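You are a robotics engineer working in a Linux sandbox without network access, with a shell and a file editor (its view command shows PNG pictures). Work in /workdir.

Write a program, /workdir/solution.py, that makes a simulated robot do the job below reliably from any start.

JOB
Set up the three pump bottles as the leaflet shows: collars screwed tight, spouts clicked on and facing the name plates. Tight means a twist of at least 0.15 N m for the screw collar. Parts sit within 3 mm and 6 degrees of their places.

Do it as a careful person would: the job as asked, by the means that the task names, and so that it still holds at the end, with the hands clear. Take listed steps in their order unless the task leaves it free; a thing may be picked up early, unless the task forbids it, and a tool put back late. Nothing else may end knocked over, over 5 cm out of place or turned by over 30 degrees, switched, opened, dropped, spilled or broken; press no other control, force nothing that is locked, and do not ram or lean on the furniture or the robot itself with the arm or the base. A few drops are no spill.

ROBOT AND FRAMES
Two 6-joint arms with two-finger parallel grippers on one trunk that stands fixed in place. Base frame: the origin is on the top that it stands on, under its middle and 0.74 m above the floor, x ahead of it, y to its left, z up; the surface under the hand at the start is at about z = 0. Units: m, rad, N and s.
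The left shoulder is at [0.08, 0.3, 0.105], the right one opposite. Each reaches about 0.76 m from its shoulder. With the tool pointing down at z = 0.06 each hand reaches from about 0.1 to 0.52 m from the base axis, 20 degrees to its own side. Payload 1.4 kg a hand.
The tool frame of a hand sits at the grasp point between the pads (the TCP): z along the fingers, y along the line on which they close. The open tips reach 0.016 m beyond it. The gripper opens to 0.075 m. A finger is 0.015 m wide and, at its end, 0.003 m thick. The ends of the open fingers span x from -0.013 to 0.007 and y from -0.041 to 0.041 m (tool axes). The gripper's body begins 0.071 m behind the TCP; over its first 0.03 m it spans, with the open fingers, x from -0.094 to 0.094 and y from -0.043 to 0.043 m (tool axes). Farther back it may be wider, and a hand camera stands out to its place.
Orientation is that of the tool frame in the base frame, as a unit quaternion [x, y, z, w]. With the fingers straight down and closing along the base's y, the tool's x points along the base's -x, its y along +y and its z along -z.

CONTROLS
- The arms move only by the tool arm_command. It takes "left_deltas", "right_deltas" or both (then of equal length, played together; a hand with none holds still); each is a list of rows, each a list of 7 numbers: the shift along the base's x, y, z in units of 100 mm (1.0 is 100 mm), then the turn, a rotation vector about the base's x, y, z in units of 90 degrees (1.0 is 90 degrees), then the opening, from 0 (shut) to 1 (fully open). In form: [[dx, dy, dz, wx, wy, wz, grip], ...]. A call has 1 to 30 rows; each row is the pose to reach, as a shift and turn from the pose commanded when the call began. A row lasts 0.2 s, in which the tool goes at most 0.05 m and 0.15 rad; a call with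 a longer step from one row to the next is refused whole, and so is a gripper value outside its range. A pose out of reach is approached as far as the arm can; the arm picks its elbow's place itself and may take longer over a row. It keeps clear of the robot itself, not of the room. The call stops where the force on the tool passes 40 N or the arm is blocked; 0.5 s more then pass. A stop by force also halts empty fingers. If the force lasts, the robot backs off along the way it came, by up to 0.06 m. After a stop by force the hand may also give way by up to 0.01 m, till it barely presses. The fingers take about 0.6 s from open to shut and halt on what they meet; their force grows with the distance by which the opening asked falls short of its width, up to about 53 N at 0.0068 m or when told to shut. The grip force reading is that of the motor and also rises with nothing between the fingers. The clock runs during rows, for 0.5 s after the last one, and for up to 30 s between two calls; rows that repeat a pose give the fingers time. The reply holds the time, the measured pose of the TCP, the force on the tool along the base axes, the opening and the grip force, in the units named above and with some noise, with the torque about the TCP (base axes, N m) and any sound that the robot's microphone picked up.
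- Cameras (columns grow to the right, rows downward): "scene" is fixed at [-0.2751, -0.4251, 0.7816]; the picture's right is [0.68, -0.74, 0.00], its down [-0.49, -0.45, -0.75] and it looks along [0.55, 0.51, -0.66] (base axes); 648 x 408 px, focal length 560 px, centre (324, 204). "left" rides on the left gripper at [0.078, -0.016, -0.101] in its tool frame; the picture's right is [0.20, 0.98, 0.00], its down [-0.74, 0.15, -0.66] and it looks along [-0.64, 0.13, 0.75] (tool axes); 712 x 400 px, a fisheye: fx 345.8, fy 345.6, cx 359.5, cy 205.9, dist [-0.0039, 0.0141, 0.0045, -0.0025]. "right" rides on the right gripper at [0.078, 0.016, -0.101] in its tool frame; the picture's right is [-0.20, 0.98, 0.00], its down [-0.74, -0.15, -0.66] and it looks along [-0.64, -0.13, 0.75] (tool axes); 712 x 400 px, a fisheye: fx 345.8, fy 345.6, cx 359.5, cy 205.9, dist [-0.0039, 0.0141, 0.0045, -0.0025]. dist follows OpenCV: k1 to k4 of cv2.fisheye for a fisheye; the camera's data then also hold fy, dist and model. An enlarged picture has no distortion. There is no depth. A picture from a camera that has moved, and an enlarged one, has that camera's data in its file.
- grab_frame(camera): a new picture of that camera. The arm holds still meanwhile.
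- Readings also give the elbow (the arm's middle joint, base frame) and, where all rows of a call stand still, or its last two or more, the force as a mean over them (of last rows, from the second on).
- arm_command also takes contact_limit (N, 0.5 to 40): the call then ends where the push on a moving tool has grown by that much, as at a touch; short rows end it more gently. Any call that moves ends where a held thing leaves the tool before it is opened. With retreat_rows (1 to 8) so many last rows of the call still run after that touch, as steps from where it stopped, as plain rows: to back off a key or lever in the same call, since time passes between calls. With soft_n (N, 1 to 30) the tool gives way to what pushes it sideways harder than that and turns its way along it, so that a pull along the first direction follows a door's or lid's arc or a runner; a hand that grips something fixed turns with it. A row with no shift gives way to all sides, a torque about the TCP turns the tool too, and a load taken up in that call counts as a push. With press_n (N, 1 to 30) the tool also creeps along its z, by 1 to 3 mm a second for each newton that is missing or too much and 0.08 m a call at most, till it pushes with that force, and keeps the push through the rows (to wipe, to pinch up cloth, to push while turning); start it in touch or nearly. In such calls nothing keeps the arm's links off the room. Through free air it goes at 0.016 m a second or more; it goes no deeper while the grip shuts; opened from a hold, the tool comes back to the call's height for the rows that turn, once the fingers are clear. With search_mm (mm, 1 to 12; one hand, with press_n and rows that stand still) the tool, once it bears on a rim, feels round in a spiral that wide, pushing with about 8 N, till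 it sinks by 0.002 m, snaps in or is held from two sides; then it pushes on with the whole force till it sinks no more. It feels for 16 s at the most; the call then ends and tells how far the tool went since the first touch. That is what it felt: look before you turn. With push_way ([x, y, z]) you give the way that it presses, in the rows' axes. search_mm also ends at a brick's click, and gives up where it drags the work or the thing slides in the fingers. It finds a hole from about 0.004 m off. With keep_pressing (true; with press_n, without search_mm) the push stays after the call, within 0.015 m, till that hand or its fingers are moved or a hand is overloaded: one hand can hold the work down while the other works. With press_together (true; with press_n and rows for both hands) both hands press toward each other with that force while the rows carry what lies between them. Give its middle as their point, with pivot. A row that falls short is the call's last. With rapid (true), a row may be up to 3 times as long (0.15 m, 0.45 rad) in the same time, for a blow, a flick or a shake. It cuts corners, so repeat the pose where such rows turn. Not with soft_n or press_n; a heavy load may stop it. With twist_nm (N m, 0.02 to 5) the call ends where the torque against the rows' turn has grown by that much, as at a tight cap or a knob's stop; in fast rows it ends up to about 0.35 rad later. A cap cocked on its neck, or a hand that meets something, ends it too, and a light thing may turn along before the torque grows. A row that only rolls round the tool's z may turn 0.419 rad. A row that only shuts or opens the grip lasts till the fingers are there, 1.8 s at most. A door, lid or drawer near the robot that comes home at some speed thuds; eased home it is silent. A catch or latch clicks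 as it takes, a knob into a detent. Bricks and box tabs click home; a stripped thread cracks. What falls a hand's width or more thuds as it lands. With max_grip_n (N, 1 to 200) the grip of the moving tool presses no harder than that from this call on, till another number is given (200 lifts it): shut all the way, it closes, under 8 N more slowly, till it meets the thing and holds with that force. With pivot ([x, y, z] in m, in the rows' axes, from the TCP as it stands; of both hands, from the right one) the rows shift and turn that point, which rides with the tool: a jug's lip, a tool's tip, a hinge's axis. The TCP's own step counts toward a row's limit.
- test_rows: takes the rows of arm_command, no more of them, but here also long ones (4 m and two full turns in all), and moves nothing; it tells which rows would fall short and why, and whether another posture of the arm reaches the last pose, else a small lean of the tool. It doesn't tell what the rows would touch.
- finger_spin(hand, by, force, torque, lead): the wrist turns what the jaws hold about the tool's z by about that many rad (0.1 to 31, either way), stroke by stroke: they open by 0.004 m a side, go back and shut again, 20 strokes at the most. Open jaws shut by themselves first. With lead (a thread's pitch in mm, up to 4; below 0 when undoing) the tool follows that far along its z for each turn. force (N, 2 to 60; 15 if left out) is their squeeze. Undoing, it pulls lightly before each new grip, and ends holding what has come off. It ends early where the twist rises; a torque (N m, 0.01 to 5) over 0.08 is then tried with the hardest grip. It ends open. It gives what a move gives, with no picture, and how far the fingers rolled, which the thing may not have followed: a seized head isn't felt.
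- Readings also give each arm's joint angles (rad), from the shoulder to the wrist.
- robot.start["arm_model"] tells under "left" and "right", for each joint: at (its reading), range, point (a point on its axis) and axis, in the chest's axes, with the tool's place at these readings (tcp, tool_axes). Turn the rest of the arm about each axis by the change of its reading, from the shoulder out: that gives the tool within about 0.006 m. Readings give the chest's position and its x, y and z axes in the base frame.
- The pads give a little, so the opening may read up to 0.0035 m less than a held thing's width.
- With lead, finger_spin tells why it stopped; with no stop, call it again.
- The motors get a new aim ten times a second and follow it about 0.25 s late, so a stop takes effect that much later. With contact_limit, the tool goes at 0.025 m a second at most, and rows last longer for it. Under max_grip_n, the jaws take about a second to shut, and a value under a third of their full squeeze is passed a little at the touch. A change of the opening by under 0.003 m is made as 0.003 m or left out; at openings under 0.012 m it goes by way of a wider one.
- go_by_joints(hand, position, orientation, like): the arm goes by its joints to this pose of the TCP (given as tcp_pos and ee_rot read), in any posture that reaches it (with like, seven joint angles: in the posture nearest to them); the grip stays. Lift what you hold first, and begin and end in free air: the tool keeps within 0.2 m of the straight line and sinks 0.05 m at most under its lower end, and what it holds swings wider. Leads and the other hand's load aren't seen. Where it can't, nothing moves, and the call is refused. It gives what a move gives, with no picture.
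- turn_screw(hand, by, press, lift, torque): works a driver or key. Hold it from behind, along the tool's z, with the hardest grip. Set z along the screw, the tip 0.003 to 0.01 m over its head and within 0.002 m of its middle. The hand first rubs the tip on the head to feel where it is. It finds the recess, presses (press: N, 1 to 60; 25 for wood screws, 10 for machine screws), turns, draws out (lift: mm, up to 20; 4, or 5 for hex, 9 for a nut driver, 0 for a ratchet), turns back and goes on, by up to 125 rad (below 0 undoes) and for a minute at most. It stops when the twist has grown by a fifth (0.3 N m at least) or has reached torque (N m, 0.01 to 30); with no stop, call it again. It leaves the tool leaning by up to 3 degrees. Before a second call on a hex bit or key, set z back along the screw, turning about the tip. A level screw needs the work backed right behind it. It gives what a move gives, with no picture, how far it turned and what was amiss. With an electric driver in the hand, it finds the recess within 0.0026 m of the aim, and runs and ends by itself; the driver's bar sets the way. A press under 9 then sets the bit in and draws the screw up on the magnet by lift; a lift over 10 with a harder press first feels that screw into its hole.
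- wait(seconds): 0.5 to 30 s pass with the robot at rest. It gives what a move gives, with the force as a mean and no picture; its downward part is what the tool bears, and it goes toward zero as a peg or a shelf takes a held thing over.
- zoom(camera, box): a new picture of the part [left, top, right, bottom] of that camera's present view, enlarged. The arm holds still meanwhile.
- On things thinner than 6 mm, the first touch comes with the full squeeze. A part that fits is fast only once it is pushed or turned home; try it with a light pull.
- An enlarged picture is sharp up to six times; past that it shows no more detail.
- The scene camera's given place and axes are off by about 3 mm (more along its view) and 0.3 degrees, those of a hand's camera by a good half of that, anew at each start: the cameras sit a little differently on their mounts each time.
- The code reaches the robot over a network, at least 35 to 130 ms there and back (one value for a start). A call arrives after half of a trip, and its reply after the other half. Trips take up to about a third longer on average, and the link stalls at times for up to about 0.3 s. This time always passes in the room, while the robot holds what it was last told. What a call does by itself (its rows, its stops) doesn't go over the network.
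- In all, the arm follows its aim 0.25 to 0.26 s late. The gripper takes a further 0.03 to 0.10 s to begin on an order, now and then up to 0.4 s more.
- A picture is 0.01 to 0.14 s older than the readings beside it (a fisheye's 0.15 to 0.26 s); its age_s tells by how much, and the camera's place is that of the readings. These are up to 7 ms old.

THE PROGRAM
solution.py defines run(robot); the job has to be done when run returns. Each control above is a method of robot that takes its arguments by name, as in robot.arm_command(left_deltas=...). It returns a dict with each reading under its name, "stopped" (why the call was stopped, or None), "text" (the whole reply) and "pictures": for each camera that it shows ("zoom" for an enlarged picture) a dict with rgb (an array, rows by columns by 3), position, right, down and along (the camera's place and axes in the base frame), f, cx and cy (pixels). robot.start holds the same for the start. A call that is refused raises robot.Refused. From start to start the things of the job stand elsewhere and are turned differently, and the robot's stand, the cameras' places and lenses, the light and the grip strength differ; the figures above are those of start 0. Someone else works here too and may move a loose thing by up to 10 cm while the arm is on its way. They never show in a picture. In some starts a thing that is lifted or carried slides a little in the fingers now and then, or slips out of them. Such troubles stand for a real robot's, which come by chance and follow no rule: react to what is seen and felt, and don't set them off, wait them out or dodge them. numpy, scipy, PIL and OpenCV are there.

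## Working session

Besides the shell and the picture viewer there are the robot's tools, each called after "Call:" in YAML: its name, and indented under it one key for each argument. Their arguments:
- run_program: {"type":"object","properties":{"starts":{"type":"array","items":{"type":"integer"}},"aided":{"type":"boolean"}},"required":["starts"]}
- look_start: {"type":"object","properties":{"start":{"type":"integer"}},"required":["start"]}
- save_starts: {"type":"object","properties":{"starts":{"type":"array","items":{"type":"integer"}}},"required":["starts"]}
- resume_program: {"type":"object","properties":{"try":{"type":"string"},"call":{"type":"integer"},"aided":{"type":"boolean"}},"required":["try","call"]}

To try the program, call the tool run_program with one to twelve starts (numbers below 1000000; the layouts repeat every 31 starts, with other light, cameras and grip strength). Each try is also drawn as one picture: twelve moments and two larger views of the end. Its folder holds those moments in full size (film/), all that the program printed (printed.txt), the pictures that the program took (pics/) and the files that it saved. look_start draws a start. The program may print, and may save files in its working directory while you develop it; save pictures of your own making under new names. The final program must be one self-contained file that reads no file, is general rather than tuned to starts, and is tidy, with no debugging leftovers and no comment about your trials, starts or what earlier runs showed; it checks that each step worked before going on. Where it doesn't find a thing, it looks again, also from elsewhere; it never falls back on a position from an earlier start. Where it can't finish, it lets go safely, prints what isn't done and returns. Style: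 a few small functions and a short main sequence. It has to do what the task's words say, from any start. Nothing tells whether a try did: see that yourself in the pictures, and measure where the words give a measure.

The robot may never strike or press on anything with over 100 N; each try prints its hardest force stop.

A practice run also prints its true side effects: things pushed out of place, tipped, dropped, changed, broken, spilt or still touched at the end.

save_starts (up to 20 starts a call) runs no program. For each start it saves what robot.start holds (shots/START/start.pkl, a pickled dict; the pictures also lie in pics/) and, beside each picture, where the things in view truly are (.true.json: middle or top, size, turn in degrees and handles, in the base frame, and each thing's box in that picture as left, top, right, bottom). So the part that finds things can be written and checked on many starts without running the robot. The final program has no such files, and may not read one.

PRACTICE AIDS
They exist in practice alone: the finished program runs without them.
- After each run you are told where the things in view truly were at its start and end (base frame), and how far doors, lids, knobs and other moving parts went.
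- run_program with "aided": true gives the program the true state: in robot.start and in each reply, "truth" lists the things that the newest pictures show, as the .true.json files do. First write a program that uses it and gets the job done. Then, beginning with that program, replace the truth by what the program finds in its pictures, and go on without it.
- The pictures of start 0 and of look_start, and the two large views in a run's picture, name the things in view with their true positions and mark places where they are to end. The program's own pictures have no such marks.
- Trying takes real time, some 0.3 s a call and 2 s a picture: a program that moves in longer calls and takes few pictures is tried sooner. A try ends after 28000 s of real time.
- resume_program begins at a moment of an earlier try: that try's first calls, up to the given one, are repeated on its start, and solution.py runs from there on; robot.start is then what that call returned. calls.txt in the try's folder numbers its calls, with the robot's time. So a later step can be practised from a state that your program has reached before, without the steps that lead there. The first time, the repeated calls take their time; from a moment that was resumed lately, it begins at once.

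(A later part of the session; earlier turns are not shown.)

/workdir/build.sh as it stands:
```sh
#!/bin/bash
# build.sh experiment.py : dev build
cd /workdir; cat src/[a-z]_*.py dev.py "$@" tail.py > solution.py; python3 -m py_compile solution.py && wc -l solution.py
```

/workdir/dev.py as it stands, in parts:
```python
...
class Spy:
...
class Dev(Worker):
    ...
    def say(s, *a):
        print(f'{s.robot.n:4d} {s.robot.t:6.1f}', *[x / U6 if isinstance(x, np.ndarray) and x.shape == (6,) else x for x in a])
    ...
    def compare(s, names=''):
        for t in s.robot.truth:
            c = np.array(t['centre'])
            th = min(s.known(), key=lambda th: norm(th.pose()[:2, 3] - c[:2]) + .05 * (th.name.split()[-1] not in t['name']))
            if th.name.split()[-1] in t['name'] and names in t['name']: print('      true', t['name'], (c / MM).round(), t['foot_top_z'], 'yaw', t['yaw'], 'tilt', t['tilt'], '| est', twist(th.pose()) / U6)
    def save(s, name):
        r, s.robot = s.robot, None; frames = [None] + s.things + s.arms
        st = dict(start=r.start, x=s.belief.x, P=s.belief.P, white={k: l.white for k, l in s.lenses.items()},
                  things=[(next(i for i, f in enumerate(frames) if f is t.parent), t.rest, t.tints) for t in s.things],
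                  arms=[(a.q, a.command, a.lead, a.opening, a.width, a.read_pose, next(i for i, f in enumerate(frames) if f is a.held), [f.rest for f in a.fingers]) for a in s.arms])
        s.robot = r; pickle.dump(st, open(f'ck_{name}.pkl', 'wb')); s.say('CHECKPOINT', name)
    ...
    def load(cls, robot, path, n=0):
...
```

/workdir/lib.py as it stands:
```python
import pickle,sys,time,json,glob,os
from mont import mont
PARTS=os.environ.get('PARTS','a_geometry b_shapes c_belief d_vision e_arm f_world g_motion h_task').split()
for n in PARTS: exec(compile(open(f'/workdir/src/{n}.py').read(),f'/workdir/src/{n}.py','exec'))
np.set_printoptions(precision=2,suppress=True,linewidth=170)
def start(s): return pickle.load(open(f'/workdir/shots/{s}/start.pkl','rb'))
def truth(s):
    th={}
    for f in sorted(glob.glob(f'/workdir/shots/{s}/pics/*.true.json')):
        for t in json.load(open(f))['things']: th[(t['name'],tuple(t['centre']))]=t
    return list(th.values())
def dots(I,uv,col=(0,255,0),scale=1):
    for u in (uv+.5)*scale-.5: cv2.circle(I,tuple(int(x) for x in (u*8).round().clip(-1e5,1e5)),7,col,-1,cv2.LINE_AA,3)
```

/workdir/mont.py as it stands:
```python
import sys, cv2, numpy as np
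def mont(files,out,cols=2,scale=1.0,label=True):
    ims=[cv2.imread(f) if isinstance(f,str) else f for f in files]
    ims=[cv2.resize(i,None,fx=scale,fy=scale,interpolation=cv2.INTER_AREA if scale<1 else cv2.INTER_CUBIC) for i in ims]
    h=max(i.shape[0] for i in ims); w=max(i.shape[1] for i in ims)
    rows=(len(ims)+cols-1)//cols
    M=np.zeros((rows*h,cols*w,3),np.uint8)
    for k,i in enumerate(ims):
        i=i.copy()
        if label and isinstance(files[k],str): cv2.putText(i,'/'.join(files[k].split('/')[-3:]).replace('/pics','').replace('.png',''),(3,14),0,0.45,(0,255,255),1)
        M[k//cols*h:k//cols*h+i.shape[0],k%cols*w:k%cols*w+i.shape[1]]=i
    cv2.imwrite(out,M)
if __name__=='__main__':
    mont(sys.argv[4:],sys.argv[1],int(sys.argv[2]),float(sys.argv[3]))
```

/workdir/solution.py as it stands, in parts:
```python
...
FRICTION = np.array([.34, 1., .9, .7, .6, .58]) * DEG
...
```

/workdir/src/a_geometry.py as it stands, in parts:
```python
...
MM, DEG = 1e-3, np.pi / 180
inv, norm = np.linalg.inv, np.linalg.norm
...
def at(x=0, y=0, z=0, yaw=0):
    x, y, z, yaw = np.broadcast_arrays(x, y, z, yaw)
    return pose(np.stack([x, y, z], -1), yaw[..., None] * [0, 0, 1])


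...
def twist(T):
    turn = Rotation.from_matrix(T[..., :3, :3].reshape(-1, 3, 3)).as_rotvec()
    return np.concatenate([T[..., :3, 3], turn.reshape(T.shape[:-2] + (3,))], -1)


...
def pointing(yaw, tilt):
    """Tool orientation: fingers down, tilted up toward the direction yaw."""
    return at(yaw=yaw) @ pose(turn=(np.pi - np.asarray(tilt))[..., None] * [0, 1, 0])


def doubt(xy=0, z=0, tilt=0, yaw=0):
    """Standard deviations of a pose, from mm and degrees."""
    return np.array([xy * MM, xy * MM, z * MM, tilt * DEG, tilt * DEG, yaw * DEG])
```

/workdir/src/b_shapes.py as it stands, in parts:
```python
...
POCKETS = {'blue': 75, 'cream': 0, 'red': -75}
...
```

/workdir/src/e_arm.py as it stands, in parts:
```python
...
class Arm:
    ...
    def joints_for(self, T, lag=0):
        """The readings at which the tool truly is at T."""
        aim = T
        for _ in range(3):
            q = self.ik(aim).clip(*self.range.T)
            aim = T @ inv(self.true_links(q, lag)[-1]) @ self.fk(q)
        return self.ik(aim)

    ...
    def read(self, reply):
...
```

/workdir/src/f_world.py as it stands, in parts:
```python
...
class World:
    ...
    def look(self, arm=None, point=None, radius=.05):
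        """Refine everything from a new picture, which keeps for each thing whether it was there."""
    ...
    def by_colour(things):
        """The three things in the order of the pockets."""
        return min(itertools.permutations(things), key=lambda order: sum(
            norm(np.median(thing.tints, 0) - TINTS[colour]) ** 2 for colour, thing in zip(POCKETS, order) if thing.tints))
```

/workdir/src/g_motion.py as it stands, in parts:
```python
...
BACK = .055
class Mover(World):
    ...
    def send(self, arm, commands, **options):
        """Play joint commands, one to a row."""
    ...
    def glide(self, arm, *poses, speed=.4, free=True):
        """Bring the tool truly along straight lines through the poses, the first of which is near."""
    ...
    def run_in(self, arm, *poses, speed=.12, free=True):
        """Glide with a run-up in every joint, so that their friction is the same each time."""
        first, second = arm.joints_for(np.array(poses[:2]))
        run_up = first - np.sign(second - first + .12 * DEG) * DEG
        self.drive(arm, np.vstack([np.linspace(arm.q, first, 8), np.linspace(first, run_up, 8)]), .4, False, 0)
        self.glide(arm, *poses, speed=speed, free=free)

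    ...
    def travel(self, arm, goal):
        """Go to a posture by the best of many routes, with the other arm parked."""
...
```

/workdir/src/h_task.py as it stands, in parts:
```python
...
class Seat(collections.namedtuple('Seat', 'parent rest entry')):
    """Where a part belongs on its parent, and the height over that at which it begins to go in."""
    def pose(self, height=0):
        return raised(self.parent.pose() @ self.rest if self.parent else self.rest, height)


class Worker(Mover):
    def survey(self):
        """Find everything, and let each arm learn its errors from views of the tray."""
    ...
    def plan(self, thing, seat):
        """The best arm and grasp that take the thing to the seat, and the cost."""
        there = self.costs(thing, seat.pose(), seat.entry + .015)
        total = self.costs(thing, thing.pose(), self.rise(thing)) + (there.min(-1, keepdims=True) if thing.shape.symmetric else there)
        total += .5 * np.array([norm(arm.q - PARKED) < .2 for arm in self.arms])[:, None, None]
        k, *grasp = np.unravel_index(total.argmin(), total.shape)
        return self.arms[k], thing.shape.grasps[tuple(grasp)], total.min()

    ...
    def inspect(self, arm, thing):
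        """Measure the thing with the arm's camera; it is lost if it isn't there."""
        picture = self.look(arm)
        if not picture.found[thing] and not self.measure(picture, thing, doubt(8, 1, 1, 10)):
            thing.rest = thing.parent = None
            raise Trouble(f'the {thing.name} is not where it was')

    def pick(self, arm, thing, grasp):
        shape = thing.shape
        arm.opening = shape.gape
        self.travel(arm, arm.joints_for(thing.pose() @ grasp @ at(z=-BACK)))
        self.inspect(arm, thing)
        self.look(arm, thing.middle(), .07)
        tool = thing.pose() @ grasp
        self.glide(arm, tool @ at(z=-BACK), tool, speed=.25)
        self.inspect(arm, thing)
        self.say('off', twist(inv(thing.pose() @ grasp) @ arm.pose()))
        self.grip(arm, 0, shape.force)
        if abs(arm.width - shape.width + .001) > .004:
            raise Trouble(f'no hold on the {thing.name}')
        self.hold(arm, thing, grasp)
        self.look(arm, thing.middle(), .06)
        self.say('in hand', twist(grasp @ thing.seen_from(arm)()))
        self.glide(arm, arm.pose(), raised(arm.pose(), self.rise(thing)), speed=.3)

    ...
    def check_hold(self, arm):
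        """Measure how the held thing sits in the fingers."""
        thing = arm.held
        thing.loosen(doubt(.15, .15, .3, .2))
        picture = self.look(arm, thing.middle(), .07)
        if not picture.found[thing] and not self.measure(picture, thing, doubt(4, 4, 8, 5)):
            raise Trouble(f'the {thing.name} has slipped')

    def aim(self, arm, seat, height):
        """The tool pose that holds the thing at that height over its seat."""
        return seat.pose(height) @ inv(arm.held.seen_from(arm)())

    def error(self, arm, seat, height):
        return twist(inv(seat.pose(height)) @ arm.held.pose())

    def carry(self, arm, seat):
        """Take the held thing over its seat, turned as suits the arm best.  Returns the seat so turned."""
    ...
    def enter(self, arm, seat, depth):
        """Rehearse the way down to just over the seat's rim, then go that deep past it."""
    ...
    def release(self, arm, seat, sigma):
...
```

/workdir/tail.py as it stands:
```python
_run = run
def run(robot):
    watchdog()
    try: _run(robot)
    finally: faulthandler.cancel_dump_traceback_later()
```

```bash
cd /workdir && python3 - <<'EOF'
def sub(f,a,b):
    s=open(f).read(); assert s.count(a)==1,(f,a,s.count(a)); open(f,'w').write(s.replace(a,b))
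sub('src/h_task.py','''        tool = thing.pose() @ grasp
        self.glide(arm, tool @ at(z=-BACK), tool, speed=.25)
        self.inspect(arm, thing)
        self.say('off', twist(inv(thing.pose() @ grasp) @ arm.pose()))
''','''        for back in BACK, .008, .008:
            tool = thing.pose() @ grasp
            self.run_in(arm, tool @ at(z=-back), tool, speed=.25)
            self.inspect(arm, thing)
            self.say('off', twist(inv(thing.pose() @ grasp) @ arm.pose()))
            if norm(twist(inv(thing.pose() @ grasp) @ arm.pose())[:3]) < 1.5 * MM:
                break
''')
EOF
cat > x3.py <<'EOF'
def run(robot):
    w = Dev(Spy(robot))
    try:
        w.survey(); w.look(); w.compare('caddy'); w.save('survey')
        print([np.round(np.median(b.tints, 0), 2) for b in w.bottles], [np.round(np.median(b.tints, 0), 2) if b.tints else None for b in w.plates])
        B = w.by_colour(w.bottles)
        for y, b in zip(POCKETS.values(), B):
            seat = Seat(w.tray, at(.014, y * MM, .008), .0257)
            arm, grasp, cost = w.plan(b, seat)
            w.pick(arm, b, grasp); seat = w.carry(arm, seat); w.enter(arm, seat, .008)
            w.glide(arm, arm.pose(), w.aim(arm, seat, -.001), speed=.2, free=False); w.say('down', w.error(arm, seat, 0))
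            w.release(arm, seat, doubt(1, .3, .2, 1.5)); w.say('sits', twist(inv(seat.pose()) @ b.pose()))
        w.save('bottles')
        for b, p in zip(B, w.pumps):
            seat = Seat(b, at(z=.016), .088)
            arm, grasp, cost = w.plan(p, seat)
            w.pick(arm, p, grasp); seat = w.carry(arm, seat); w.enter(arm, seat, .012)
            w.glide(arm, arm.pose(), w.aim(arm, seat, .04), speed=.25); w.check_hold(arm); w.say('half', w.error(arm, seat, .04))
            w.glide(arm, w.aim(arm, seat, .04), w.aim(arm, seat, .002), speed=.2, free=False); w.check_hold(arm); w.say('down', w.error(arm, seat, 0))
            w.release(arm, seat, doubt(.7, .3, .5, 0)); w.say('sits', twist(inv(seat.pose()) @ p.pose()))
        w.look(); w.compare('pump'); w.compare('caddy'); w.save('pumps')
    except Exception:
        traceback.print_exc(file=sys.stdout)
EOF
./build.sh x3.py
```

```text
1207 solution.py
```

Call:
run_program:
  starts: [7,2]
  aided: true

```text
start 7: the program ran to its end; ended at 126 s after 78 calls; force stops 0; side effects: pump bottle is still touched; picture: runs/010_start7/film.png
truly, at the start (base frame, m): blue square bottle middle [0.175, -0.174, 0.052], turned 12.0 degrees; white pump middle [0.42, 0.214, 0.072], turned 93.0 degrees; blue name plate middle [0.361, 0.139, 0.024], turned -87.0 degrees; cream square bottle middle [0.451, -0.023, 0.052], turned 163.0 degrees; white pump middle [0.358, 0.211, 0.072], turned 93.0 degrees; cream name plate middle [0.299, 0.136, 0.024], turned -87.0 degrees; red square bottle middle [0.289, -0.33, 0.052], turned 94.0 degrees; white pump middle [0.296, 0.208, 0.072], turned 93.0 degrees; red name plate middle [0.423, 0.142, 0.024], turned -87.0 degrees; screw collar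 middle [0.131, -0.015, 0.008], turned 103.0 degrees; pump spout middle [0.158, 0.184, 0.011], turned 120.0 degrees; screw collar middle [0.127, 0.062, 0.008], turned -85.0 degrees; pump spout middle [0.235, -0.08, 0.011], turned 124.0 degrees; screw collar middle [0.487, 0.118, 0.008], turned -75.0 degrees; pump spout middle [0.352, -0.238, 0.011], turned 23.0 degrees; medium hair roller middle [0.363, 0.311, 0.031], turned 90.0 degrees
truly, at the end (base frame, m): blue square bottle middle [0.35, 0.03, 0.086], turned 1.0 degrees; white pump middle [0.42, 0.214, 0.072], turned 93.0 degrees; blue name plate middle [0.361, 0.139, 0.024], turned -87.0 degrees; cream square bottle middle [0.451, -0.023, 0.052], turned 163.0 degrees; white pump middle [0.358, 0.211, 0.072], turned 93.0 degrees; cream name plate middle [0.299, 0.136, 0.024], turned -87.0 degrees; red square bottle middle [0.289, -0.33, 0.052], turned 94.0 degrees; white pump middle [0.296, 0.208, 0.072], turned 93.0 degrees; red name plate middle [0.423, 0.142, 0.024], turned -87.0 degrees; screw collar middle [0.131, -0.015, 0.008], turned 103.0 degrees; pump spout middle [0.158, 0.184, 0.011], turned 120.0 degrees; screw collar middle [0.127, 0.062, 0.008], turned -85.0 degrees; pump spout middle [0.235, -0.08, 0.011], turned 124.0 degrees; screw collar middle [0.487, 0.118, 0.008], turned -75.0 degrees; pump spout middle [0.352, -0.238, 0.011], turned 23.0 degrees; bottle caddy middle [0.34, -0.04, 0.017], turned -90.0 degrees
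  0.3 -0.4  0.1 -0.1 -0. ] fi96 fi85 tr94 ra95 bo89 bo96 pu90 pu53 co89 na94
  47   look s z  tr99 ra63 bo82 bo31? na92 na97 na100
  47   84.6 rehearsed [-1.31 -4.74 -3.11 -1.19  0.81 -0.54]
  49   89.5 entered [-1.37 -1.63  7.12  0.05 -0.35 -0.08]
  50   look r z [ 0.4 -0.3  0.2  0.   0.   0. ] fi98 fi83 tr92 ra98 bo81 bo96 pu90 pu76 co89 na94
  50   89.5 seen [-0.8  -2.    6.96 -0.35 -0.44 -0.17]
  53   look r z [-0.3  0.3  0.1 -0.  -0.1 -0. ] fi98 fi86 tr93 ra94 bo73 bo95 pu94 pu74 co91 na96
  54   look s z  tr99 ra62 bo44? bo42? na92 na93 na95
  54   93.7 rehearsed [-4.44 -4.31 -2.64 -0.74  1.04 -0.16]
  56   98.6 entered [-1.14 -4.89  6.92 -0.31 -0.05 -0.52]
  57   look r z [ 0.4 -0.2 -0.2  0.   0.1  0. ] fi98 fi82 tr93 ra95 bo86 bo96 pu94 pu84 co93 na94
  57   98.6 seen [-0.78 -5.48  7.09 -0.78 -0.12 -0.69]
  60   look r z [-0.1 -0.1  0.4 -0.  -0.  -0.1] fi99 fi86 tr97 ra94 bo77 bo96 pu96 pu81 co91 na88
  61   look s z  tr99 ra64 bo36? bo42? na88 na90 na100
  61  103.0 rehearsed [-2.41 -5.22 -2.91 -0.84  1.02  0.15]
  63  107.9 entered [-6.08 -0.77  7.95  0.14  0.3   0.42]
  64   look r z [ 0.   0.  -0.   0.1  0.   0. ] fi99 fi82 tr93 ra96 bo73 bo94 pu96 pu67 co91 sp100 na88 na100
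  64  107.9 seen [-6.14 -0.85  8.03 -0.06  0.15  0.34]
  67   look r z [ 0.2 -0.  -0.2  0.1 -0.  -0. ] fi96 fi85 tr95 ra97 bo77 bo94 pu98 pu70 co88 sp100 na100 na95
  68   look s z  tr100 ra66 bo38? na88 na94 na95
  68  112.1 rehearsed [-7.07 -2.35 -2.77 -0.72  1.2   0.33]
  70  117.1 entered [-2.68 -6.26  8.24 -0.14  0.14 -0.63]
  71   look r z [ 0.3 -0.2  0.3 -0.1  0.  -0. ] fi85 fi85 tr95 ra92 bo79 bo96 pu90 pu89 co91 na92
  71  117.1 seen [-2.47 -6.64  8.06 -0.25  0.39 -0.71]
  74   look r z [-0.1 -0.2  0.   0.  -0.  -0. ] fi98 fi83 tr96 ra94 bo76 bo96 pu98 pu80 co92 na92
  75   look s z  tr100 ra61 bo43? bo33? na93 na93 na100
  75  121.4 rehearsed [-2.53 -6.05 -2.73 -1.    0.73 -0.56]
  77  126.3 entered [-4.   -4.67  8.16 -0.04  0.35  0.08]
  78   look r z [ 0.  -0.1 -0.1  0.1  0.   0. ] fi96 fi85 tr96 ra95 bo75 bo95 pu92 pu69 co91 sp100 na84
  78  126.3 seen [-3.96 -4.9   8.22 -0.02  0.25 -0.11]
Traceback (most recent call last):
  File "solution.py", line 1189, in run
    w.pick(arm, b, grasp); seat = w.carry(arm, seat); w.enter(arm, seat, .008)
                                                      ~~~~~~~^^^^^^^^^^^^^^^^^
  File "solution.py", line 1104, in enter
    raise Trouble(f'the {arm.held.name} does not go in')
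<run_path>.Trouble: the bottle does not go in

start 2: the program ran to its end; ended at 183 s after 65 calls; force stops 0; side effects: none; picture: runs/010_start2/film.png
truly, at the start (base frame, m): blue square bottle middle [0.101, -0.109, 0.052], turned -127.0 degrees; white pump middle [0.468, 0.215, 0.072], turned 91.0 degrees; blue name plate middle [0.407, 0.142, 0.024], turned -89.0 degrees; cream square bottle middle [0.457, -0.285, 0.052], turned -145.0 degrees; white pump middle [0.406, 0.214, 0.072], turned 91.0 degrees; cream name plate middle [0.345, 0.141, 0.024], turned -89.0 degrees; red square bottle middle [0.326, -0.197, 0.052], turned -2.0 degrees; white pump middle [0.344, 0.213, 0.072], turned 91.0 degrees; red name plate middle [0.469, 0.143, 0.024], turned -89.0 degrees; screw collar middle [0.171, -0.062, 0.008], turned 71.0 degrees; pump spout middle [0.185, 0.169, 0.011], turned 122.0 degrees; screw collar middle [0.465, 0.062, 0.008], turned 137.0 degrees; pump spout middle [0.486, -0.014, 0.011], turned 165.0 degrees; screw collar middle [0.269, 0.132, 0.008], turned 31.0 degrees; pump spout middle [0.496, -0.101, 0.011], turned -46.0 degrees; medium hair roller middle [0.363, 0.311, 0.031], turned 90.0 degrees
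truly, at the end (base frame, m): blue square bottle middle [0.101, -0.109, 0.052], turned -127.0 degrees; white pump middle [0.468, 0.215, 0.072], turned 91.0 degrees; blue name plate middle [0.407, 0.142, 0.024], turned -89.0 degrees; cream square bottle middle [0.457, -0.285, 0.052], turned -145.0 degrees; white pump middle [0.406, 0.214, 0.072], turned 91.0 degrees; cream name plate middle [0.345, 0.141, 0.024], turned -89.0 degrees; red square bottle middle [0.326, -0.197, 0.052], turned -2.0 degrees; white pump middle [0.344, 0.213, 0.072], turned 91.0 degrees; red name plate middle [0.469, 0.143, 0.024], turned -89.0 degrees; screw collar middle [0.171, -0.062, 0.008], turned 71.0 degrees; pump spout middle [0.185, 0.169, 0.011], turned 122.0 degrees; screw collar middle [0.465, 0.062, 0.008], turned 137.0 degrees; pump spout middle [0.486, -0.014, 0.011], turned 165.0 degrees; screw collar middle [0.269, 0.132, 0.008], turned 31.0 degrees; pump spout middle [0.496, -0.101, 0.011], turned -46.0 degrees; large hair roller middle [0.235, 0.445, 0.031], turned 90.0 degrees
   5   look s w  
   8   look s w  
  11   look s w  
  12   look s w  
  15   look l w [ 0. -0.  0. -0. -0.  0.] fi88 fi90
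  17   look l w [-0.  0. -0.  0.  0. -0.] fi88 fi95
  19   look l w [ 0.  0.  0. -0.  0.  0.] fi88 fi98
  22   look r w [-0.  0. -0. -0. -0.  0.] fi94 fi89
  25   look r w [ 0. -0.  0. -0.  0.  0.] fi85 fi79
  27   look r w [ 0. -0. -0. -0.  0.  0.] fi91 fi89
  29   look r w [-0. -0. -0.  0. -0.  0.] fi95 fi88
  30   77.0 identify [244. 217.  60.] []
  31   77.0 identify [293. 220.  60.] []
  32   77.0 identify [277. 121.  10.] ['collar']
  33   77.0 identify [470.  48.  10.] ['collar']
  34   77.0 identify [507. -18.  10.] []
  35   77.0 identify [461. -38.  10.] ['spout']
  36   77.0 identify [479. -21.  10.] []
  37   77.0 identify [ 509. -103.   10.] []
  38   77.0 identify [184. 153.  10.] ['spout']
  39   77.0 identify [495. -22.  16.] []
  40   77.0 identify [ 500. -126.   16.] []
  41   77.0 identify [493.  52.  16.] []
  43   look r w [-1.8  0.1  0.7  0.1 -0.2 -0.3] tr87? fi99 fi88 ra87
  44  117.0 identify [265. 219.  60.] []
  45  117.0 identify [234. 198.  60.] []
  46  117.0 identify [299. 239.  60.] []
  47  117.0 identify [ 52. 251.  10.] []
  48  117.0 identify [ 72. 248.  10.] []
  49  117.0 identify [ 93. 242.  16.] []
  51   look r w [-1.   0.2  4.1  0.5  0.   0.3] tr88? fi92 fi88 ra96 pu91 pu91 pu94 co90 co100 sp88 na79 na92 na74
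  52  135.7 identify [ 96. 353.  10.] []
  53  135.7 identify [ 97. 249.  16.] []
  54  135.7 identify [540.  86.  16.] []
  56   look r w [ 0. -0. -0. -0.  0.  0.] fi70 fi81
  57  153.7 identify [290. 215.  60.] []
  58  153.7 identify [273. 231.  60.] []
  59  153.7 identify [ 94. 252.  16.] []
  61   look r w [0.5 0.5 0.7 0.1 0.1 0.2] tr90 fi93 fi89 tr97 ra93 pu92 pu90 pu93 co90 sp80 na77 na85 na92
  62  168.3 identify [257. 209.  60.] []
  63  168.3 identify [304. 209.  60.] []
  64  168.3 identify [ 89. 253.  10.] []
  65  168.3 identify [354.  90.  16.] []
Traceback (most recent call last):
  File "solution.py", line 1183, in run
    w.survey(); w.look(); w.compare('caddy'); w.save('survey')
    ~~~~~~~~^^
  File "solution.py", line 990, in survey
    self.search()
    ~~~~~~~~~~~^^
  File "solution.py", line 1008, in search
    raise Trouble(f'found no {self.lost()[0].name}')
<run_path>.Trouble: found no bottle
```

```bash
cd /workdir && head -62 runs/010_start7/printed.txt | cut -c1-170 | tail -48; cd runs/010_start2; python3 ../../mont.py /tmp/a.png 3 .75 pics/001_scene.png o0005.jpg o0008.jpg o0011.jpg o0015.jpg o0029.jpg
```

```text
  24   look s w  tr96 ra55 bo98 bo98 bo96 pu80 pu24? co100 co99 sp85 sp89
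  24   50.8 CHECKPOINT survey
[array([ 0.7 , -0.16]), array([-0.35,  0.35]), array([ 0.08, -0.17])] [array([ 0.17, -0.27]), array([-0.02,  0.1 ]), array([ 0.66, -0.35])]
  24   50.8 plan bottle [ 174. -171.   -0.] right tilt 20 cost 1.41 0.1s
  26   look r w [-1.   2.  -0.4 -0.3  0.2 -0.3] tr84 fi99 fi88 tr94 ra65 bo89 bo88 co92 co89 co82 sp83 sp86 sp82 na77
  27   look r z [-0.2 -0.   0.1  0.   0.  -0.1] fi86 fi100 tr90 ra45? bo80 co95 co86 sp87 sp91
  30   look r w [ 0.  -1.  -0.2  0.1 -0.1  0.1] tr80 fi99 fi85 tr91 ra43? bo88 bo65 co91 co86 sp72 sp86 sp94 na42!
  30   61.0 off [-1.99  0.09 -1.29  0.13 -0.13 -0.32]
  33   look r w [-0.3  0.2  0.2 -0.   0.  -0.2] tr83 fi99 fi85 tr93 ra48? bo90 bo73 co91 co100 sp64 sp84 sp95 na51
  33   65.2 off [-1.97  0.84  0.09 -0.4  -0.36 -0.55]
  36   look r w [-0.1 -0.  -0.1 -0.  -0.   0. ] tr80 fi99 fi82 tr92 ra60 bo91 bo65 co91 co96 sp71 sp82 sp53 na34!
  36   69.5 off [ 0.29  0.65 -0.58  0.17  0.2   0.23]
  38   look r z [ 0.7 -0.  -0.4 -0.1  0.1  0. ] fi100 fi98 tr77 bo90 co100 sp92 sp86
  38   72.3 in hand [ 0.3   1.2   0.5   0.54 -0.17  0.08]
  40   look r z [-0.4  0.2 -0.6  0.1 -0.1 -0.2] fi98 fi85 tr93 ra83 bo87 sp95 na50 na75
  42   look r w [ 0.3 -1.   1.7 -0.1  0.1 -0. ] tr86 fi92 fi81 tr99 ra93 bo71 bo81 pu87 pu83 co88 co91 sp89 na89
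  43   look r z [-0.1 -0.1  0.3  0.  -0.   0. ] fi96 fi6! tr95 ra96 bo89 bo92 pu88 pu88 co91 na89
  46   look r z [ 0.1  0.3 -0.4  0.1 -0.1 -0. ] fi96 fi85 tr94 ra95 bo89 bo96 pu90 pu53 co89 na94
  47   look s z  tr99 ra63 bo82 bo31? na92 na97 na100
  47   84.6 rehearsed [-1.31 -4.74 -3.11 -1.19  0.81 -0.54]
  49   89.5 entered [-1.37 -1.63  7.12  0.05 -0.35 -0.08]
  50   look r z [ 0.4 -0.3  0.2  0.   0.   0. ] fi98 fi83 tr92 ra98 bo81 bo96 pu90 pu76 co89 na94
  50   89.5 seen [-0.8  -2.    6.96 -0.35 -0.44 -0.17]
  53   look r z [-0.3  0.3  0.1 -0.  -0.1 -0. ] fi98 fi86 tr93 ra94 bo73 bo95 pu94 pu74 co91 na96
  54   look s z  tr99 ra62 bo44? bo42? na92 na93 na95
  54   93.7 rehearsed [-4.44 -4.31 -2.64 -0.74  1.04 -0.16]
  56   98.6 entered [-1.14 -4.89  6.92 -0.31 -0.05 -0.52]
  57   look r z [ 0.4 -0.2 -0.2  0.   0.1  0. ] fi98 fi82 tr93 ra95 bo86 bo96 pu94 pu84 co93 na94
  57   98.6 seen [-0.78 -5.48  7.09 -0.78 -0.12 -0.69]
  60   look r z [-0.1 -0.1  0.4 -0.  -0.  -0.1] fi99 fi86 tr97 ra94 bo77 bo96 pu96 pu81 co91 na88
  61   look s z  tr99 ra64 bo36? bo42? na88 na90 na100
  61  103.0 rehearsed [-2.41 -5.22 -2.91 -0.84  1.02  0.15]
  63  107.9 entered [-6.08 -0.77  7.95  0.14  0.3   0.42]
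  64   look r z [ 0.   0.  -0.   0.1  0.   0. ] fi99 fi82 tr93 ra96 bo73 bo94 pu96 pu67 co91 sp100 na88 na100
  64  107.9 seen [-6.14 -0.85  8.03 -0.06  0.15  0.34]
  67   look r z [ 0.2 -0.  -0.2  0.1 -0.  -0. ] fi96 fi85 tr95 ra97 bo77 bo94 pu98 pu70 co88 sp100 na100 na95
  68   look s z  tr100 ra66 bo38? na88 na94 na95
  68  112.1 rehearsed [-7.07 -2.35 -2.77 -0.72  1.2   0.33]
  70  117.1 entered [-2.68 -6.26  8.24 -0.14  0.14 -0.63]
  71   look r z [ 0.3 -0.2  0.3 -0.1  0.  -0. ] fi85 fi85 tr95 ra92 bo79 bo96 pu90 pu89 co91 na92
  71  117.1 seen [-2.47 -6.64  8.06 -0.25  0.39 -0.71]
  74   look r z [-0.1 -0.2  0.   0.  -0.  -0. ] fi98 fi83 tr96 ra94 bo76 bo96 pu98 pu80 co92 na92
  75   look s z  tr100 ra61 bo43? bo33? na93 na93 na100
  75  121.4 rehearsed [-2.53 -6.05 -2.73 -1.    0.73 -0.56]
  77  126.3 entered [-4.   -4.67  8.16 -0.04  0.35  0.08]
  78   look r z [ 0.  -0.1 -0.1  0.1  0.   0. ] fi96 fi85 tr96 ra95 bo75 bo95 pu92 pu69 co91 sp100 na84
  78  126.3 seen [-3.96 -4.9   8.22 -0.02  0.25 -0.11]
Traceback (most recent call last):
```

View /tmp/a.png

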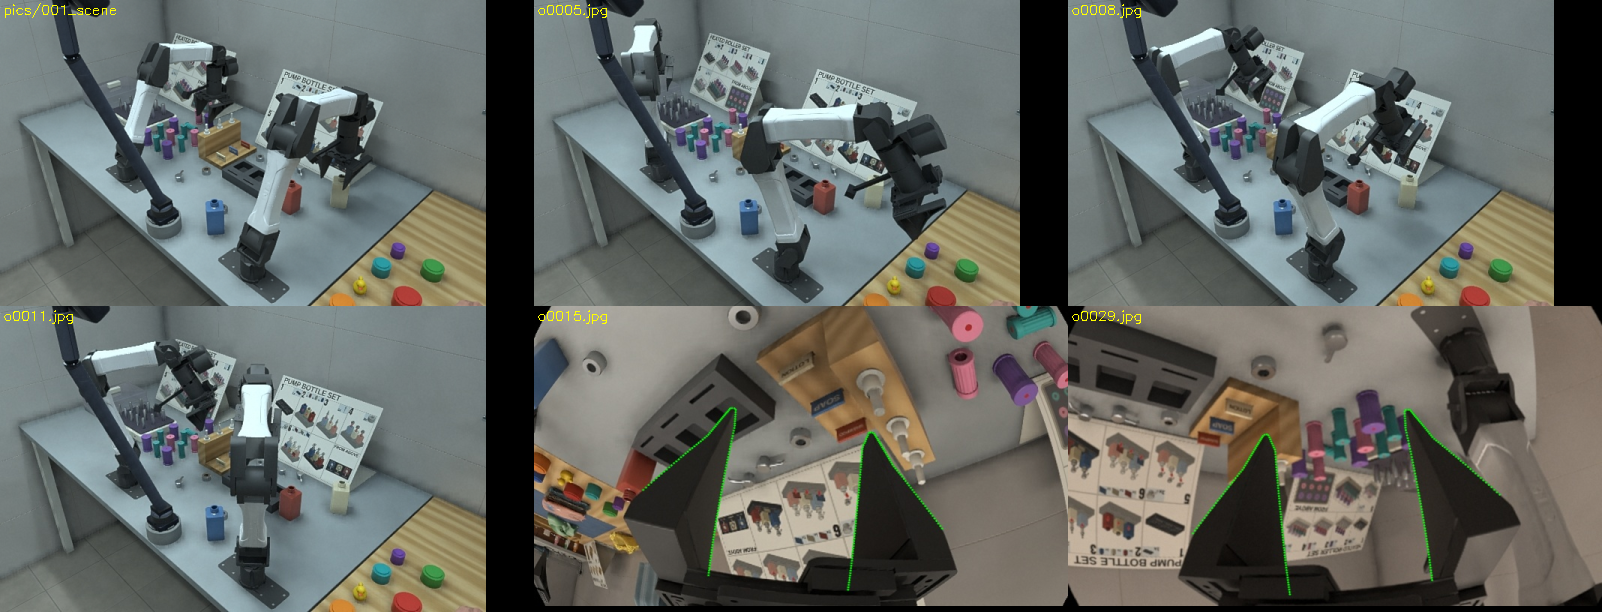

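```bash
cd /workdir && cat >> dev.py <<'EOF'
    verbose = False
    def drive(s, arm, path, speed=.85, free=True, rest=3):
        lags = arm.lags(path); super().drive(arm, path, speed, free, rest)
        if s.verbose and rest: print('        drive', 'free' if free else '    ', 'miss', (arm.q - path[-1]) / DEG, 'lag', (arm.command - arm.q) / DEG, 'used', lags[-1] / DEG, 'F', np.array(s.reply.get(arm.name + '_mean force', s.reply[arm.name + '_ft_force'])).round())
EOF
cat > x4.py <<'EOF'
def run(robot):
    w = Dev.load(robot, '/workdir/runs/010_start7/ck_survey.pkl', 24); w.verbose = True
    try:
        B = w.by_colour(w.bottles)
        for y, b in list(zip(POCKETS.values(), B))[:1]:
            seat = Seat(w.tray, at(.014, y * MM, .008), .0257)
            arm, grasp, cost = w.plan(b, seat)
            w.pick(arm, b, grasp); seat = w.carry(arm, seat)
            for k in range(4):
                w.run_in(arm, *(w.aim(arm, seat, seat.entry + h) for h in (.022, .015))); w.say('rehearsed', w.error(arm, seat, seat.entry + .015))
    except Exception:
        traceback.print_exc(file=sys.stdout)
EOF
./build.sh x4.py; sed -n 20,30p runs/010_start7/calls.txt | cut -c1-150; grep -E "rehearsed|entered|down" runs/006_start7/printed.txt
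```

```text
1200 solution.py
20 46.5 s arm_command
21 46.6 s grab_frame
22 50.8 s arm_command
23 50.9 s grab_frame
24 51.8 s grab_frame
25 55.7 s arm_command
26 55.8 s grab_frame
27 56.8 s zoom
28 58.4 s arm_command
29 61.0 s arm_command
30 61.1 s grab_frame
  39   69.2 rehearsed [ 4.6  -2.9  -2.47 -0.46 -1.18 -0.52]
  41   73.6 entered [ 4.63 -3.41  8.11 -0.11 -0.34  0.25]
  46   77.1 rehearsed [ 4.96 -1.92 -2.56 -0.22 -1.27 -0.14]
  48   81.4 entered [  0.9   -1.31 -13.28  -1.32  -0.68  -0.45]
  50   83.5 down [ 0.43 -0.4   5.41  0.29  0.39 -0.16]
  69  105.7 rehearsed [ 0.57 -1.79 -2.06  0.39  0.14  0.51]
  71  110.2 entered [-1.76  4.2   8.33  0.33  0.22  0.01]
  76  113.9 rehearsed [ 0.65  0.83 -0.03  0.42 -0.18  0.26]
  78  118.2 entered [-0.85  1.48 -3.52  0.38  0.64 -0.16]
  80  120.6 down [-1.26  0.08  5.31 -0.05 -0.31  0.27]
 101  150.2 rehearsed [-0.14 -1.26 -0.93 -0.33  0.11 -0.77]
 103  154.7 entered [-0.03  0.74  0.05  0.2  -0.18  0.47]
 105  157.3 down [ 0.01  1.3   5.81 -0.06  0.01  0.22]
```

Call:
resume_program:
  try: "runs/010_start7"
  call: 24
  aided: true

```text
start 7: the program ran to its end; ended at 95 s after 27 calls; force stops 0; side effects: pump bottle is still touched; picture: runs/011_start7/film.png
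truly, at the start (base frame, m): blue square bottle middle [0.175, -0.174, 0.052], turned 12.0 degrees; white pump middle [0.42, 0.214, 0.072], turned 93.0 degrees; blue name plate middle [0.361, 0.139, 0.024], turned -87.0 degrees; cream square bottle middle [0.451, -0.023, 0.052], turned 163.0 degrees; white pump middle [0.358, 0.211, 0.072], turned 93.0 degrees; cream name plate middle [0.299, 0.136, 0.024], turned -87.0 degrees; red square bottle middle [0.289, -0.33, 0.052], turned 94.0 degrees; white pump middle [0.296, 0.208, 0.072], turned 93.0 degrees; red name plate middle [0.423, 0.142, 0.024], turned -87.0 degrees; screw collar middle [0.131, -0.015, 0.008], turned 103.0 degrees; pump spout middle [0.158, 0.184, 0.011], turned 120.0 degrees; screw collar middle [0.127, 0.062, 0.008], turned -85.0 degrees; pump spout middle [0.235, -0.08, 0.011], turned 124.0 degrees; screw collar middle [0.487, 0.118, 0.008], turned -75.0 degrees; pump spout middle [0.352, -0.238, 0.011], turned 23.0 degrees; medium hair roller middle [0.363, 0.311, 0.031], turned 90.0 degrees
truly, at the end (base frame, m): blue square bottle middle [0.354, 0.035, 0.091], turned 0.0 degrees; white pump middle [0.42, 0.214, 0.072], turned 93.0 degrees; blue name plate middle [0.361, 0.139, 0.024], turned -87.0 degrees; cream square bottle middle [0.451, -0.023, 0.052], turned 163.0 degrees; white pump middle [0.358, 0.211, 0.072], turned 93.0 degrees; cream name plate middle [0.299, 0.136, 0.024], turned -87.0 degrees; red square bottle middle [0.289, -0.33, 0.052], turned 94.0 degrees; white pump middle [0.296, 0.208, 0.072], turned 93.0 degrees; red name plate middle [0.423, 0.142, 0.024], turned -87.0 degrees; screw collar middle [0.131, -0.015, 0.008], turned 103.0 degrees; pump spout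 middle [0.158, 0.184, 0.011], turned 120.0 degrees; screw collar middle [0.127, 0.062, 0.008], turned -85.0 degrees; pump spout middle [0.235, -0.08, 0.011], turned 124.0 degrees; screw collar middle [0.487, 0.118, 0.008], turned -75.0 degrees; bottle caddy middle [0.34, -0.04, 0.017], turned -90.0 degrees; drying rack middle [0.36, 0.168, 0.049], turned 93.0 degrees
]
  30   look r w [-0.4 -0.8  0.1  0.  -0.1 -0. ] tr81 fi99 fi88 tr92 ra46? bo88 bo70 co91 co86 sp72 sp83 sp92 na43!
  30   60.7 off [-1.57  0.06 -0.93 -0.06 -0.05 -0.41]
        drive free miss [-0.36 -0.09 -0.25  0.07 -0.37 -0.19] lag [ 0.47  0.38  1.   -0.77  0.7   0.72] used [ 0.12  0.29  0.75 -0.7   0.33  0.54] F [ 2. -2.  3.]
  33   look r w [-0.2  0.3 -0.1 -0.  -0.  -0.1] tr79 fi98 fi85 tr92 ra54 bo89 bo59 co89 co72 sp74 sp88 sp83 na42!
  33   65.0 off [-1.23 -0.61 -1.43  0.09 -0.51  0.06]
        drive free miss [-0.67 -0.19  0.16  0.19 -0.64 -0.2 ] lag [ 0.78  0.57  0.84 -0.96  0.97  0.93] used [ 0.12  0.38  1.   -0.77  0.33  0.72] F [ 2. -2.  3.]
  36   look r w [ 0.  -0.3 -0.1  0.   0.  -0. ] tr79 fi99 fi88 tr91 ra59 bo93 bo66 co90 co91 sp71 sp82 sp52 na33!
  36   69.2 off [ 0.78  0.7  -0.2  -0.23 -0.42  0.55]
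  38   look r z [ 0.3  0.   0.  -0.2  0.  -0.1] fi100 fi98 tr74 bo89 co100 sp91 sp87
  38   72.0 in hand [ 0.77  0.69  1.23  0.24 -0.55  0.23]
        drive free miss [-0.18  0.22  0.81  0.05  0.08 -0.  ] lag [-0.16  0.35 -1.71  0.48  0.25 -0.28] used [-0.34  0.57 -0.9   0.53  0.33 -0.28] F [-5. -0. -7.]
  40   look r z [ 0.5  0.8  0.  -0.1  0.  -0.2] fi96 fi85 tr94 ra86 bo89 sp91 na39? na75
        drive free miss [-0.16  0.06  0.09 -1.19  0.04  0.66] lag [ 0.28  0.51 -1.8   0.23  0.29  0.26] used [ 0.12  0.57 -1.71 -0.96  0.33  0.93] F [-7. -8. -7.]
  42   look r w [ 0.7 -1.2  2.1 -0.   0.2  0. ] tr87 fi98 fi82 tr99 ra88 bo73 bo81 pu92 pu85 co84 co91 sp92 na89
  43   look r z [-0.  -0.1  0.2  0.   0.   0.1] fi98 fi82 tr96 ra93 bo88 bo81 pu91 pu90 co92 na89
        drive free miss [-0.13  1.34  0.41 -0.13 -0.18  0.57] lag [ 0.41 -1.53  0.43 -0.83  0.46  0.35] used [ 0.28 -0.19  0.84 -0.96  0.29  0.93] F [7. 6. 2.]
  45   84.2 rehearsed [ -2.34  -2.54 -12.45  -1.19   1.52  -0.71]
        drive free miss [ 0.12  1.59 -0.1   0.28 -0.06  0.26] lag [ 0.29 -1.78  0.53 -1.11  0.35  0.67] used [ 0.41 -0.19  0.43 -0.83  0.29  0.93] F [8. 6. 2.]
  47   87.8 rehearsed [ -3.34  -1.2  -11.98  -1.37   1.41  -0.1 ]
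        drive free miss [ 0.04  1.5   0.35 -0.34 -0.05  0.43] lag [ 0.25 -1.69  0.18 -0.76  0.34  0.49] used [ 0.29 -0.19  0.53 -1.11  0.29  0.93] F [8. 7. 2.]
  49   91.5 rehearsed [ -2.13  -0.84 -13.35  -1.21   1.29  -0.37]
        drive free miss [-0.11  1.49 -0.5   0.28 -0.14  0.65] lag [ 0.35 -1.68  0.68 -1.04  0.42  0.27] used [ 0.25 -0.19  0.18 -0.76  0.29  0.93] F [7. 6. 2.]
  51   95.1 rehearsed [-0.91 -0.79 -9.26 -0.94  1.26 -0.77]
```

```bash
cd /workdir && cat > x5.py <<'EOF'
def run(robot):
    w = Dev.load(robot, '/workdir/runs/010_start7/ck_survey.pkl', 24); D = []
    try:
        for arm, T in ((w.arms[1], at(.34, -.05, .17) @ pointing(.7, .5)), (w.arms[0], at(.27, .1, .17) @ pointing(-.3, .3))):
            q0 = arm.joints_for(T); w.travel(arm, q0)
            for rep in range(4):
                for size, rows in (.3, 1), (.6, 1), (1.2, 1), (2.4, 1), (.6, 3), (1.2, 3), (2.4, 3), (1.2, 8), (2.4, 8):
                    s = np.where(abs(arm.q - q0) > 2 * DEG, np.sign(q0 - arm.q), w.rng.choice([-1, 1], 6))
                    before, c0 = arm.q, arm.command
                    goal = arm.q + s * (size * DEG + FRICTION)
                    first = arm.q + s * FRICTION * .7
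                    path = np.vstack([(c0 + first) / 2, first, np.linspace(first, goal, rows + 1)[1:]] + [goal] * 2)
                    w.send(arm, path); q1 = arm.q; F = w.reply.get(arm.name + '_mean force')
                    w.send(arm, np.array([goal] * 3))
                    D.append(dict(arm=arm.name, size=size, rows=rows, s=s, before=before, goal=goal, q1=q1, q2=arm.q, F=F))
    except Exception:
        traceback.print_exc(file=sys.stdout)
    pickle.dump(D, open('fr.pkl', 'wb'))
EOF
./build.sh x5.py
```

```text
1206 solution.py
```

Call:
resume_program:
  try: "runs/010_start7"
  call: 24
  aided: true

```text
start 7: the program ran to its end; ended at 63 s after 8 calls; force stops 0; side effects: none; picture: runs/012_start7/film.png
truly, at the start (base frame, m): blue square bottle middle [0.175, -0.174, 0.052], turned 12.0 degrees; white pump middle [0.42, 0.214, 0.072], turned 93.0 degrees; blue name plate middle [0.361, 0.139, 0.024], turned -87.0 degrees; cream square bottle middle [0.451, -0.023, 0.052], turned 163.0 degrees; white pump middle [0.358, 0.211, 0.072], turned 93.0 degrees; cream name plate middle [0.299, 0.136, 0.024], turned -87.0 degrees; red square bottle middle [0.289, -0.33, 0.052], turned 94.0 degrees; white pump middle [0.296, 0.208, 0.072], turned 93.0 degrees; red name plate middle [0.423, 0.142, 0.024], turned -87.0 degrees; screw collar middle [0.131, -0.015, 0.008], turned 103.0 degrees; pump spout middle [0.158, 0.184, 0.011], turned 120.0 degrees; screw collar middle [0.127, 0.062, 0.008], turned -85.0 degrees; pump spout middle [0.235, -0.08, 0.011], turned 124.0 degrees; screw collar middle [0.487, 0.118, 0.008], turned -75.0 degrees; pump spout middle [0.352, -0.238, 0.011], turned 23.0 degrees; medium hair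 roller middle [0.363, 0.311, 0.031], turned 90.0 degrees
truly, at the end (base frame, m): blue square bottle middle [0.175, -0.174, 0.052], turned 12.0 degrees; white pump middle [0.42, 0.214, 0.072], turned 93.0 degrees; blue name plate middle [0.361, 0.139, 0.024], turned -87.0 degrees; cream square bottle middle [0.451, -0.023, 0.052], turned 163.0 degrees; white pump middle [0.358, 0.211, 0.072], turned 93.0 degrees; cream name plate middle [0.299, 0.136, 0.024], turned -87.0 degrees; red square bottle middle [0.289, -0.33, 0.052], turned 94.0 degrees; white pump middle [0.296, 0.208, 0.072], turned 93.0 degrees; red name plate middle [0.423, 0.142, 0.024], turned -87.0 degrees; screw collar middle [0.131, -0.015, 0.008], turned 103.0 degrees; pump spout middle [0.158, 0.184, 0.011], turned 120.0 degrees; screw collar middle [0.127, 0.062, 0.008], turned -85.0 degrees; pump spout middle [0.235, -0.08, 0.011], turned 124.0 degrees; screw collar middle [0.487, 0.118, 0.008], turned -75.0 degrees; pump spout middle [0.352, -0.238, 0.011], turned 23.0 degrees; bottle caddy middle [0.34, -0.04, 0.017], turned -90.0 degrees
Traceback (most recent call last):
  File "solution.py", line 1196, in run
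    w.send(arm, path); q1 = arm.q; F = w.reply.get(arm.name + '_mean force')
    ~~~~~~^^^^^^^^^^^
  File "solution.py", line 849, in send
    self.take_in(self.robot.arm_command(**{arm.name + '_deltas': rows}, **options))
                 ~~~~~~~~~~~~~~~~~~~~~~^^^^^^^^^^^^^^^^^^^^^^^^^^^^^^^^^^^^^^^^^^^
  File "solution.py", line 1127, in call
    watchdog(1500 if s.first else 300); s.first = False; s.n += 1; r = getattr(s.r, name)(**k); watchdog(); s.t = r.get('time', s.t)
                                                                       ~~~~~~~~~~~~~~~~~~^^^^^
Refused: row 3 steps farther than a row can; nothing moved
```

```bash
cd /workdir && sed -i 's/(2.4, 1), (.6, 3)/(2.4, 2), (.6, 3)/' x5.py && ./build.sh x5.py && cat > t_fr.py <<'EOF'
from lib import *
D=pickle.load(open(sys.argv[1]+'/fr.pkl','rb'))
for arm in 'right','left':
    E=[d for d in D if d['arm']==arm]; S=np.array([d['s'] for d in E]); L=np.array([d['goal']-d['q1'] for d in E])/DEG
    off=np.array([(L[S[:,j]>0,j].mean()+L[S[:,j]<0,j].mean())/2 for j in range(6)]); print(arm,'offset',off,'creep',np.abs([d['q2']-d['q1'] for d in E]).mean(0)/DEG)
    for key in dict.fromkeys((d['size'],d['rows']) for d in E):
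        m=np.array([(d['size'],d['rows'])==key for d in E]); f=((L-off)*S)[m]
        print(key,'friction',f.mean(0),'sd',f.std(0))
EOF
```

```text
1206 solution.py
```

Call:
resume_program:
  try: "runs/010_start7"
  call: 24
  aided: true

```text
start 7: the program ran to its end; ended at 298 s after 147 calls; force stops 0; side effects: none; picture: runs/013_start7/film.png
truly, at the start (base frame, m): blue square bottle middle [0.175, -0.174, 0.052], turned 12.0 degrees; white pump middle [0.42, 0.214, 0.072], turned 93.0 degrees; blue name plate middle [0.361, 0.139, 0.024], turned -87.0 degrees; cream square bottle middle [0.451, -0.023, 0.052], turned 163.0 degrees; white pump middle [0.358, 0.211, 0.072], turned 93.0 degrees; cream name plate middle [0.299, 0.136, 0.024], turned -87.0 degrees; red square bottle middle [0.289, -0.33, 0.052], turned 94.0 degrees; white pump middle [0.296, 0.208, 0.072], turned 93.0 degrees; red name plate middle [0.423, 0.142, 0.024], turned -87.0 degrees; screw collar middle [0.131, -0.015, 0.008], turned 103.0 degrees; pump spout middle [0.158, 0.184, 0.011], turned 120.0 degrees; screw collar middle [0.127, 0.062, 0.008], turned -85.0 degrees; pump spout middle [0.235, -0.08, 0.011], turned 124.0 degrees; screw collar middle [0.487, 0.118, 0.008], turned -75.0 degrees; pump spout middle [0.352, -0.238, 0.011], turned 23.0 degrees; medium hair roller middle [0.363, 0.311, 0.031], turned 90.0 degrees
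truly, at the end (base frame, m): blue square bottle middle [0.175, -0.174, 0.052], turned 12.0 degrees; cream square bottle middle [0.451, -0.023, 0.052], turned 163.0 degrees; white pump middle [0.358, 0.211, 0.072], turned 93.0 degrees; cream name plate middle [0.299, 0.136, 0.024], turned -87.0 degrees; red square bottle middle [0.289, -0.33, 0.052], turned 94.0 degrees; white pump middle [0.296, 0.208, 0.072], turned 93.0 degrees; screw collar middle [0.131, -0.015, 0.008], turned 103.0 degrees; pump spout middle [0.158, 0.184, 0.011], turned 120.0 degrees; screw collar middle [0.127, 0.062, 0.008], turned -85.0 degrees; pump spout middle [0.235, -0.08, 0.011], turned 124.0 degrees; pump spout middle [0.352, -0.238, 0.011], turned 23.0 degrees; drying rack middle [0.36, 0.168, 0.049], turned 93.0 degrees; toy duck middle [0.21, -0.52, 0.021], turned -60.0 degrees; orange bath cup middle [0.125, -0.525, 0.017], turned 90.0 degrees; teal bath cup middle [0.3, -0.525, 0.017], turned 90.0 degrees; bottle caddy middle [0.34, -0.04, 0.017], turned -90.0 degrees
```

```bash
cd /workdir && python3 t_fr.py runs/013_start7
```

```text
right offset [-0.04 -0.14 -0.16 -0.03 -0.03 -0.03] creep [0.03 0.05 0.07 0.07 0.05 0.03]
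(0.3, 1) friction [0.31 0.9  0.93 0.82 0.61 0.59] sd [0.05 0.16 0.23 0.14 0.16 0.19]
(0.6, 1) friction [0.37 0.94 0.96 0.63 0.59 0.56] sd [0.07 0.1  0.23 0.23 0.13 0.06]
(1.2, 1) friction [0.38 0.79 0.9  0.95 0.75 0.53] sd [0.18 0.17 0.29 0.16 0.11 0.12]
(2.4, 2) friction [0.34 1.14 0.95 0.84 0.65 0.71] sd [0.1  0.09 0.44 0.2  0.16 0.05]
(0.6, 3) friction [0.43 1.05 0.89 0.77 0.6  0.48] sd [0.03 0.04 0.13 0.22 0.08 0.09]
(1.2, 3) friction [0.48 0.95 1.01 0.71 0.73 0.75] sd [0.08 0.09 0.21 0.11 0.13 0.11]
(2.4, 3) friction [0.41 0.93 1.14 0.75 0.65 0.67] sd [0.14 0.11 0.13 0.16 0.17 0.16]
(1.2, 8) friction [0.42 1.12 0.96 0.93 0.77 0.45] sd [0.12 0.2  0.38 0.28 0.13 0.07]
(2.4, 8) friction [0.35 1.02 0.92 0.94 0.55 0.58] sd [0.08 0.13 0.17 0.13 0.16 0.12]
left offset [ 0.01 -0.05 -0.13 -0.08  0.07  0.  ] creep [0.03 0.04 0.05 0.05 0.05 0.03]
(0.3, 1) friction [0.22 0.83 0.91 0.72 0.48 0.61] sd [0.07 0.29 0.19 0.18 0.04 0.12]
(0.6, 1) friction [0.23 0.92 0.76 0.71 0.61 0.64] sd [0.1  0.1  0.24 0.09 0.09 0.18]
(1.2, 1) friction [0.26 0.83 0.92 0.85 0.66 0.6 ] sd [0.03 0.14 0.17 0.13 0.11 0.07]
(2.4, 2) friction [0.26 0.82 0.84 0.76 0.65 0.61] sd [0.09 0.14 0.11 0.19 0.08 0.11]
(0.6, 3) friction [0.27 1.06 0.92 0.7  0.68 0.59] sd [0.11 0.14 0.2  0.14 0.15 0.09]
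(1.2, 3) friction [0.41 0.96 0.99 0.87 0.51 0.68] sd [0.08 0.13 0.12 0.09 0.1  0.08]
(2.4, 3) friction [0.31 0.91 0.71 0.63 0.61 0.64] sd [0.1  0.27 0.23 0.1  0.12 0.13]
(1.2, 8) friction [0.24 0.88 0.85 0.85 0.76 0.54] sd [0.11 0.15 0.11 0.12 0.17 0.11]
(2.4, 8) friction [0.38 0.86 0.84 0.81 0.66 0.76] sd [0.11 0.09 0.14 0.15 0.12 0.11]
```

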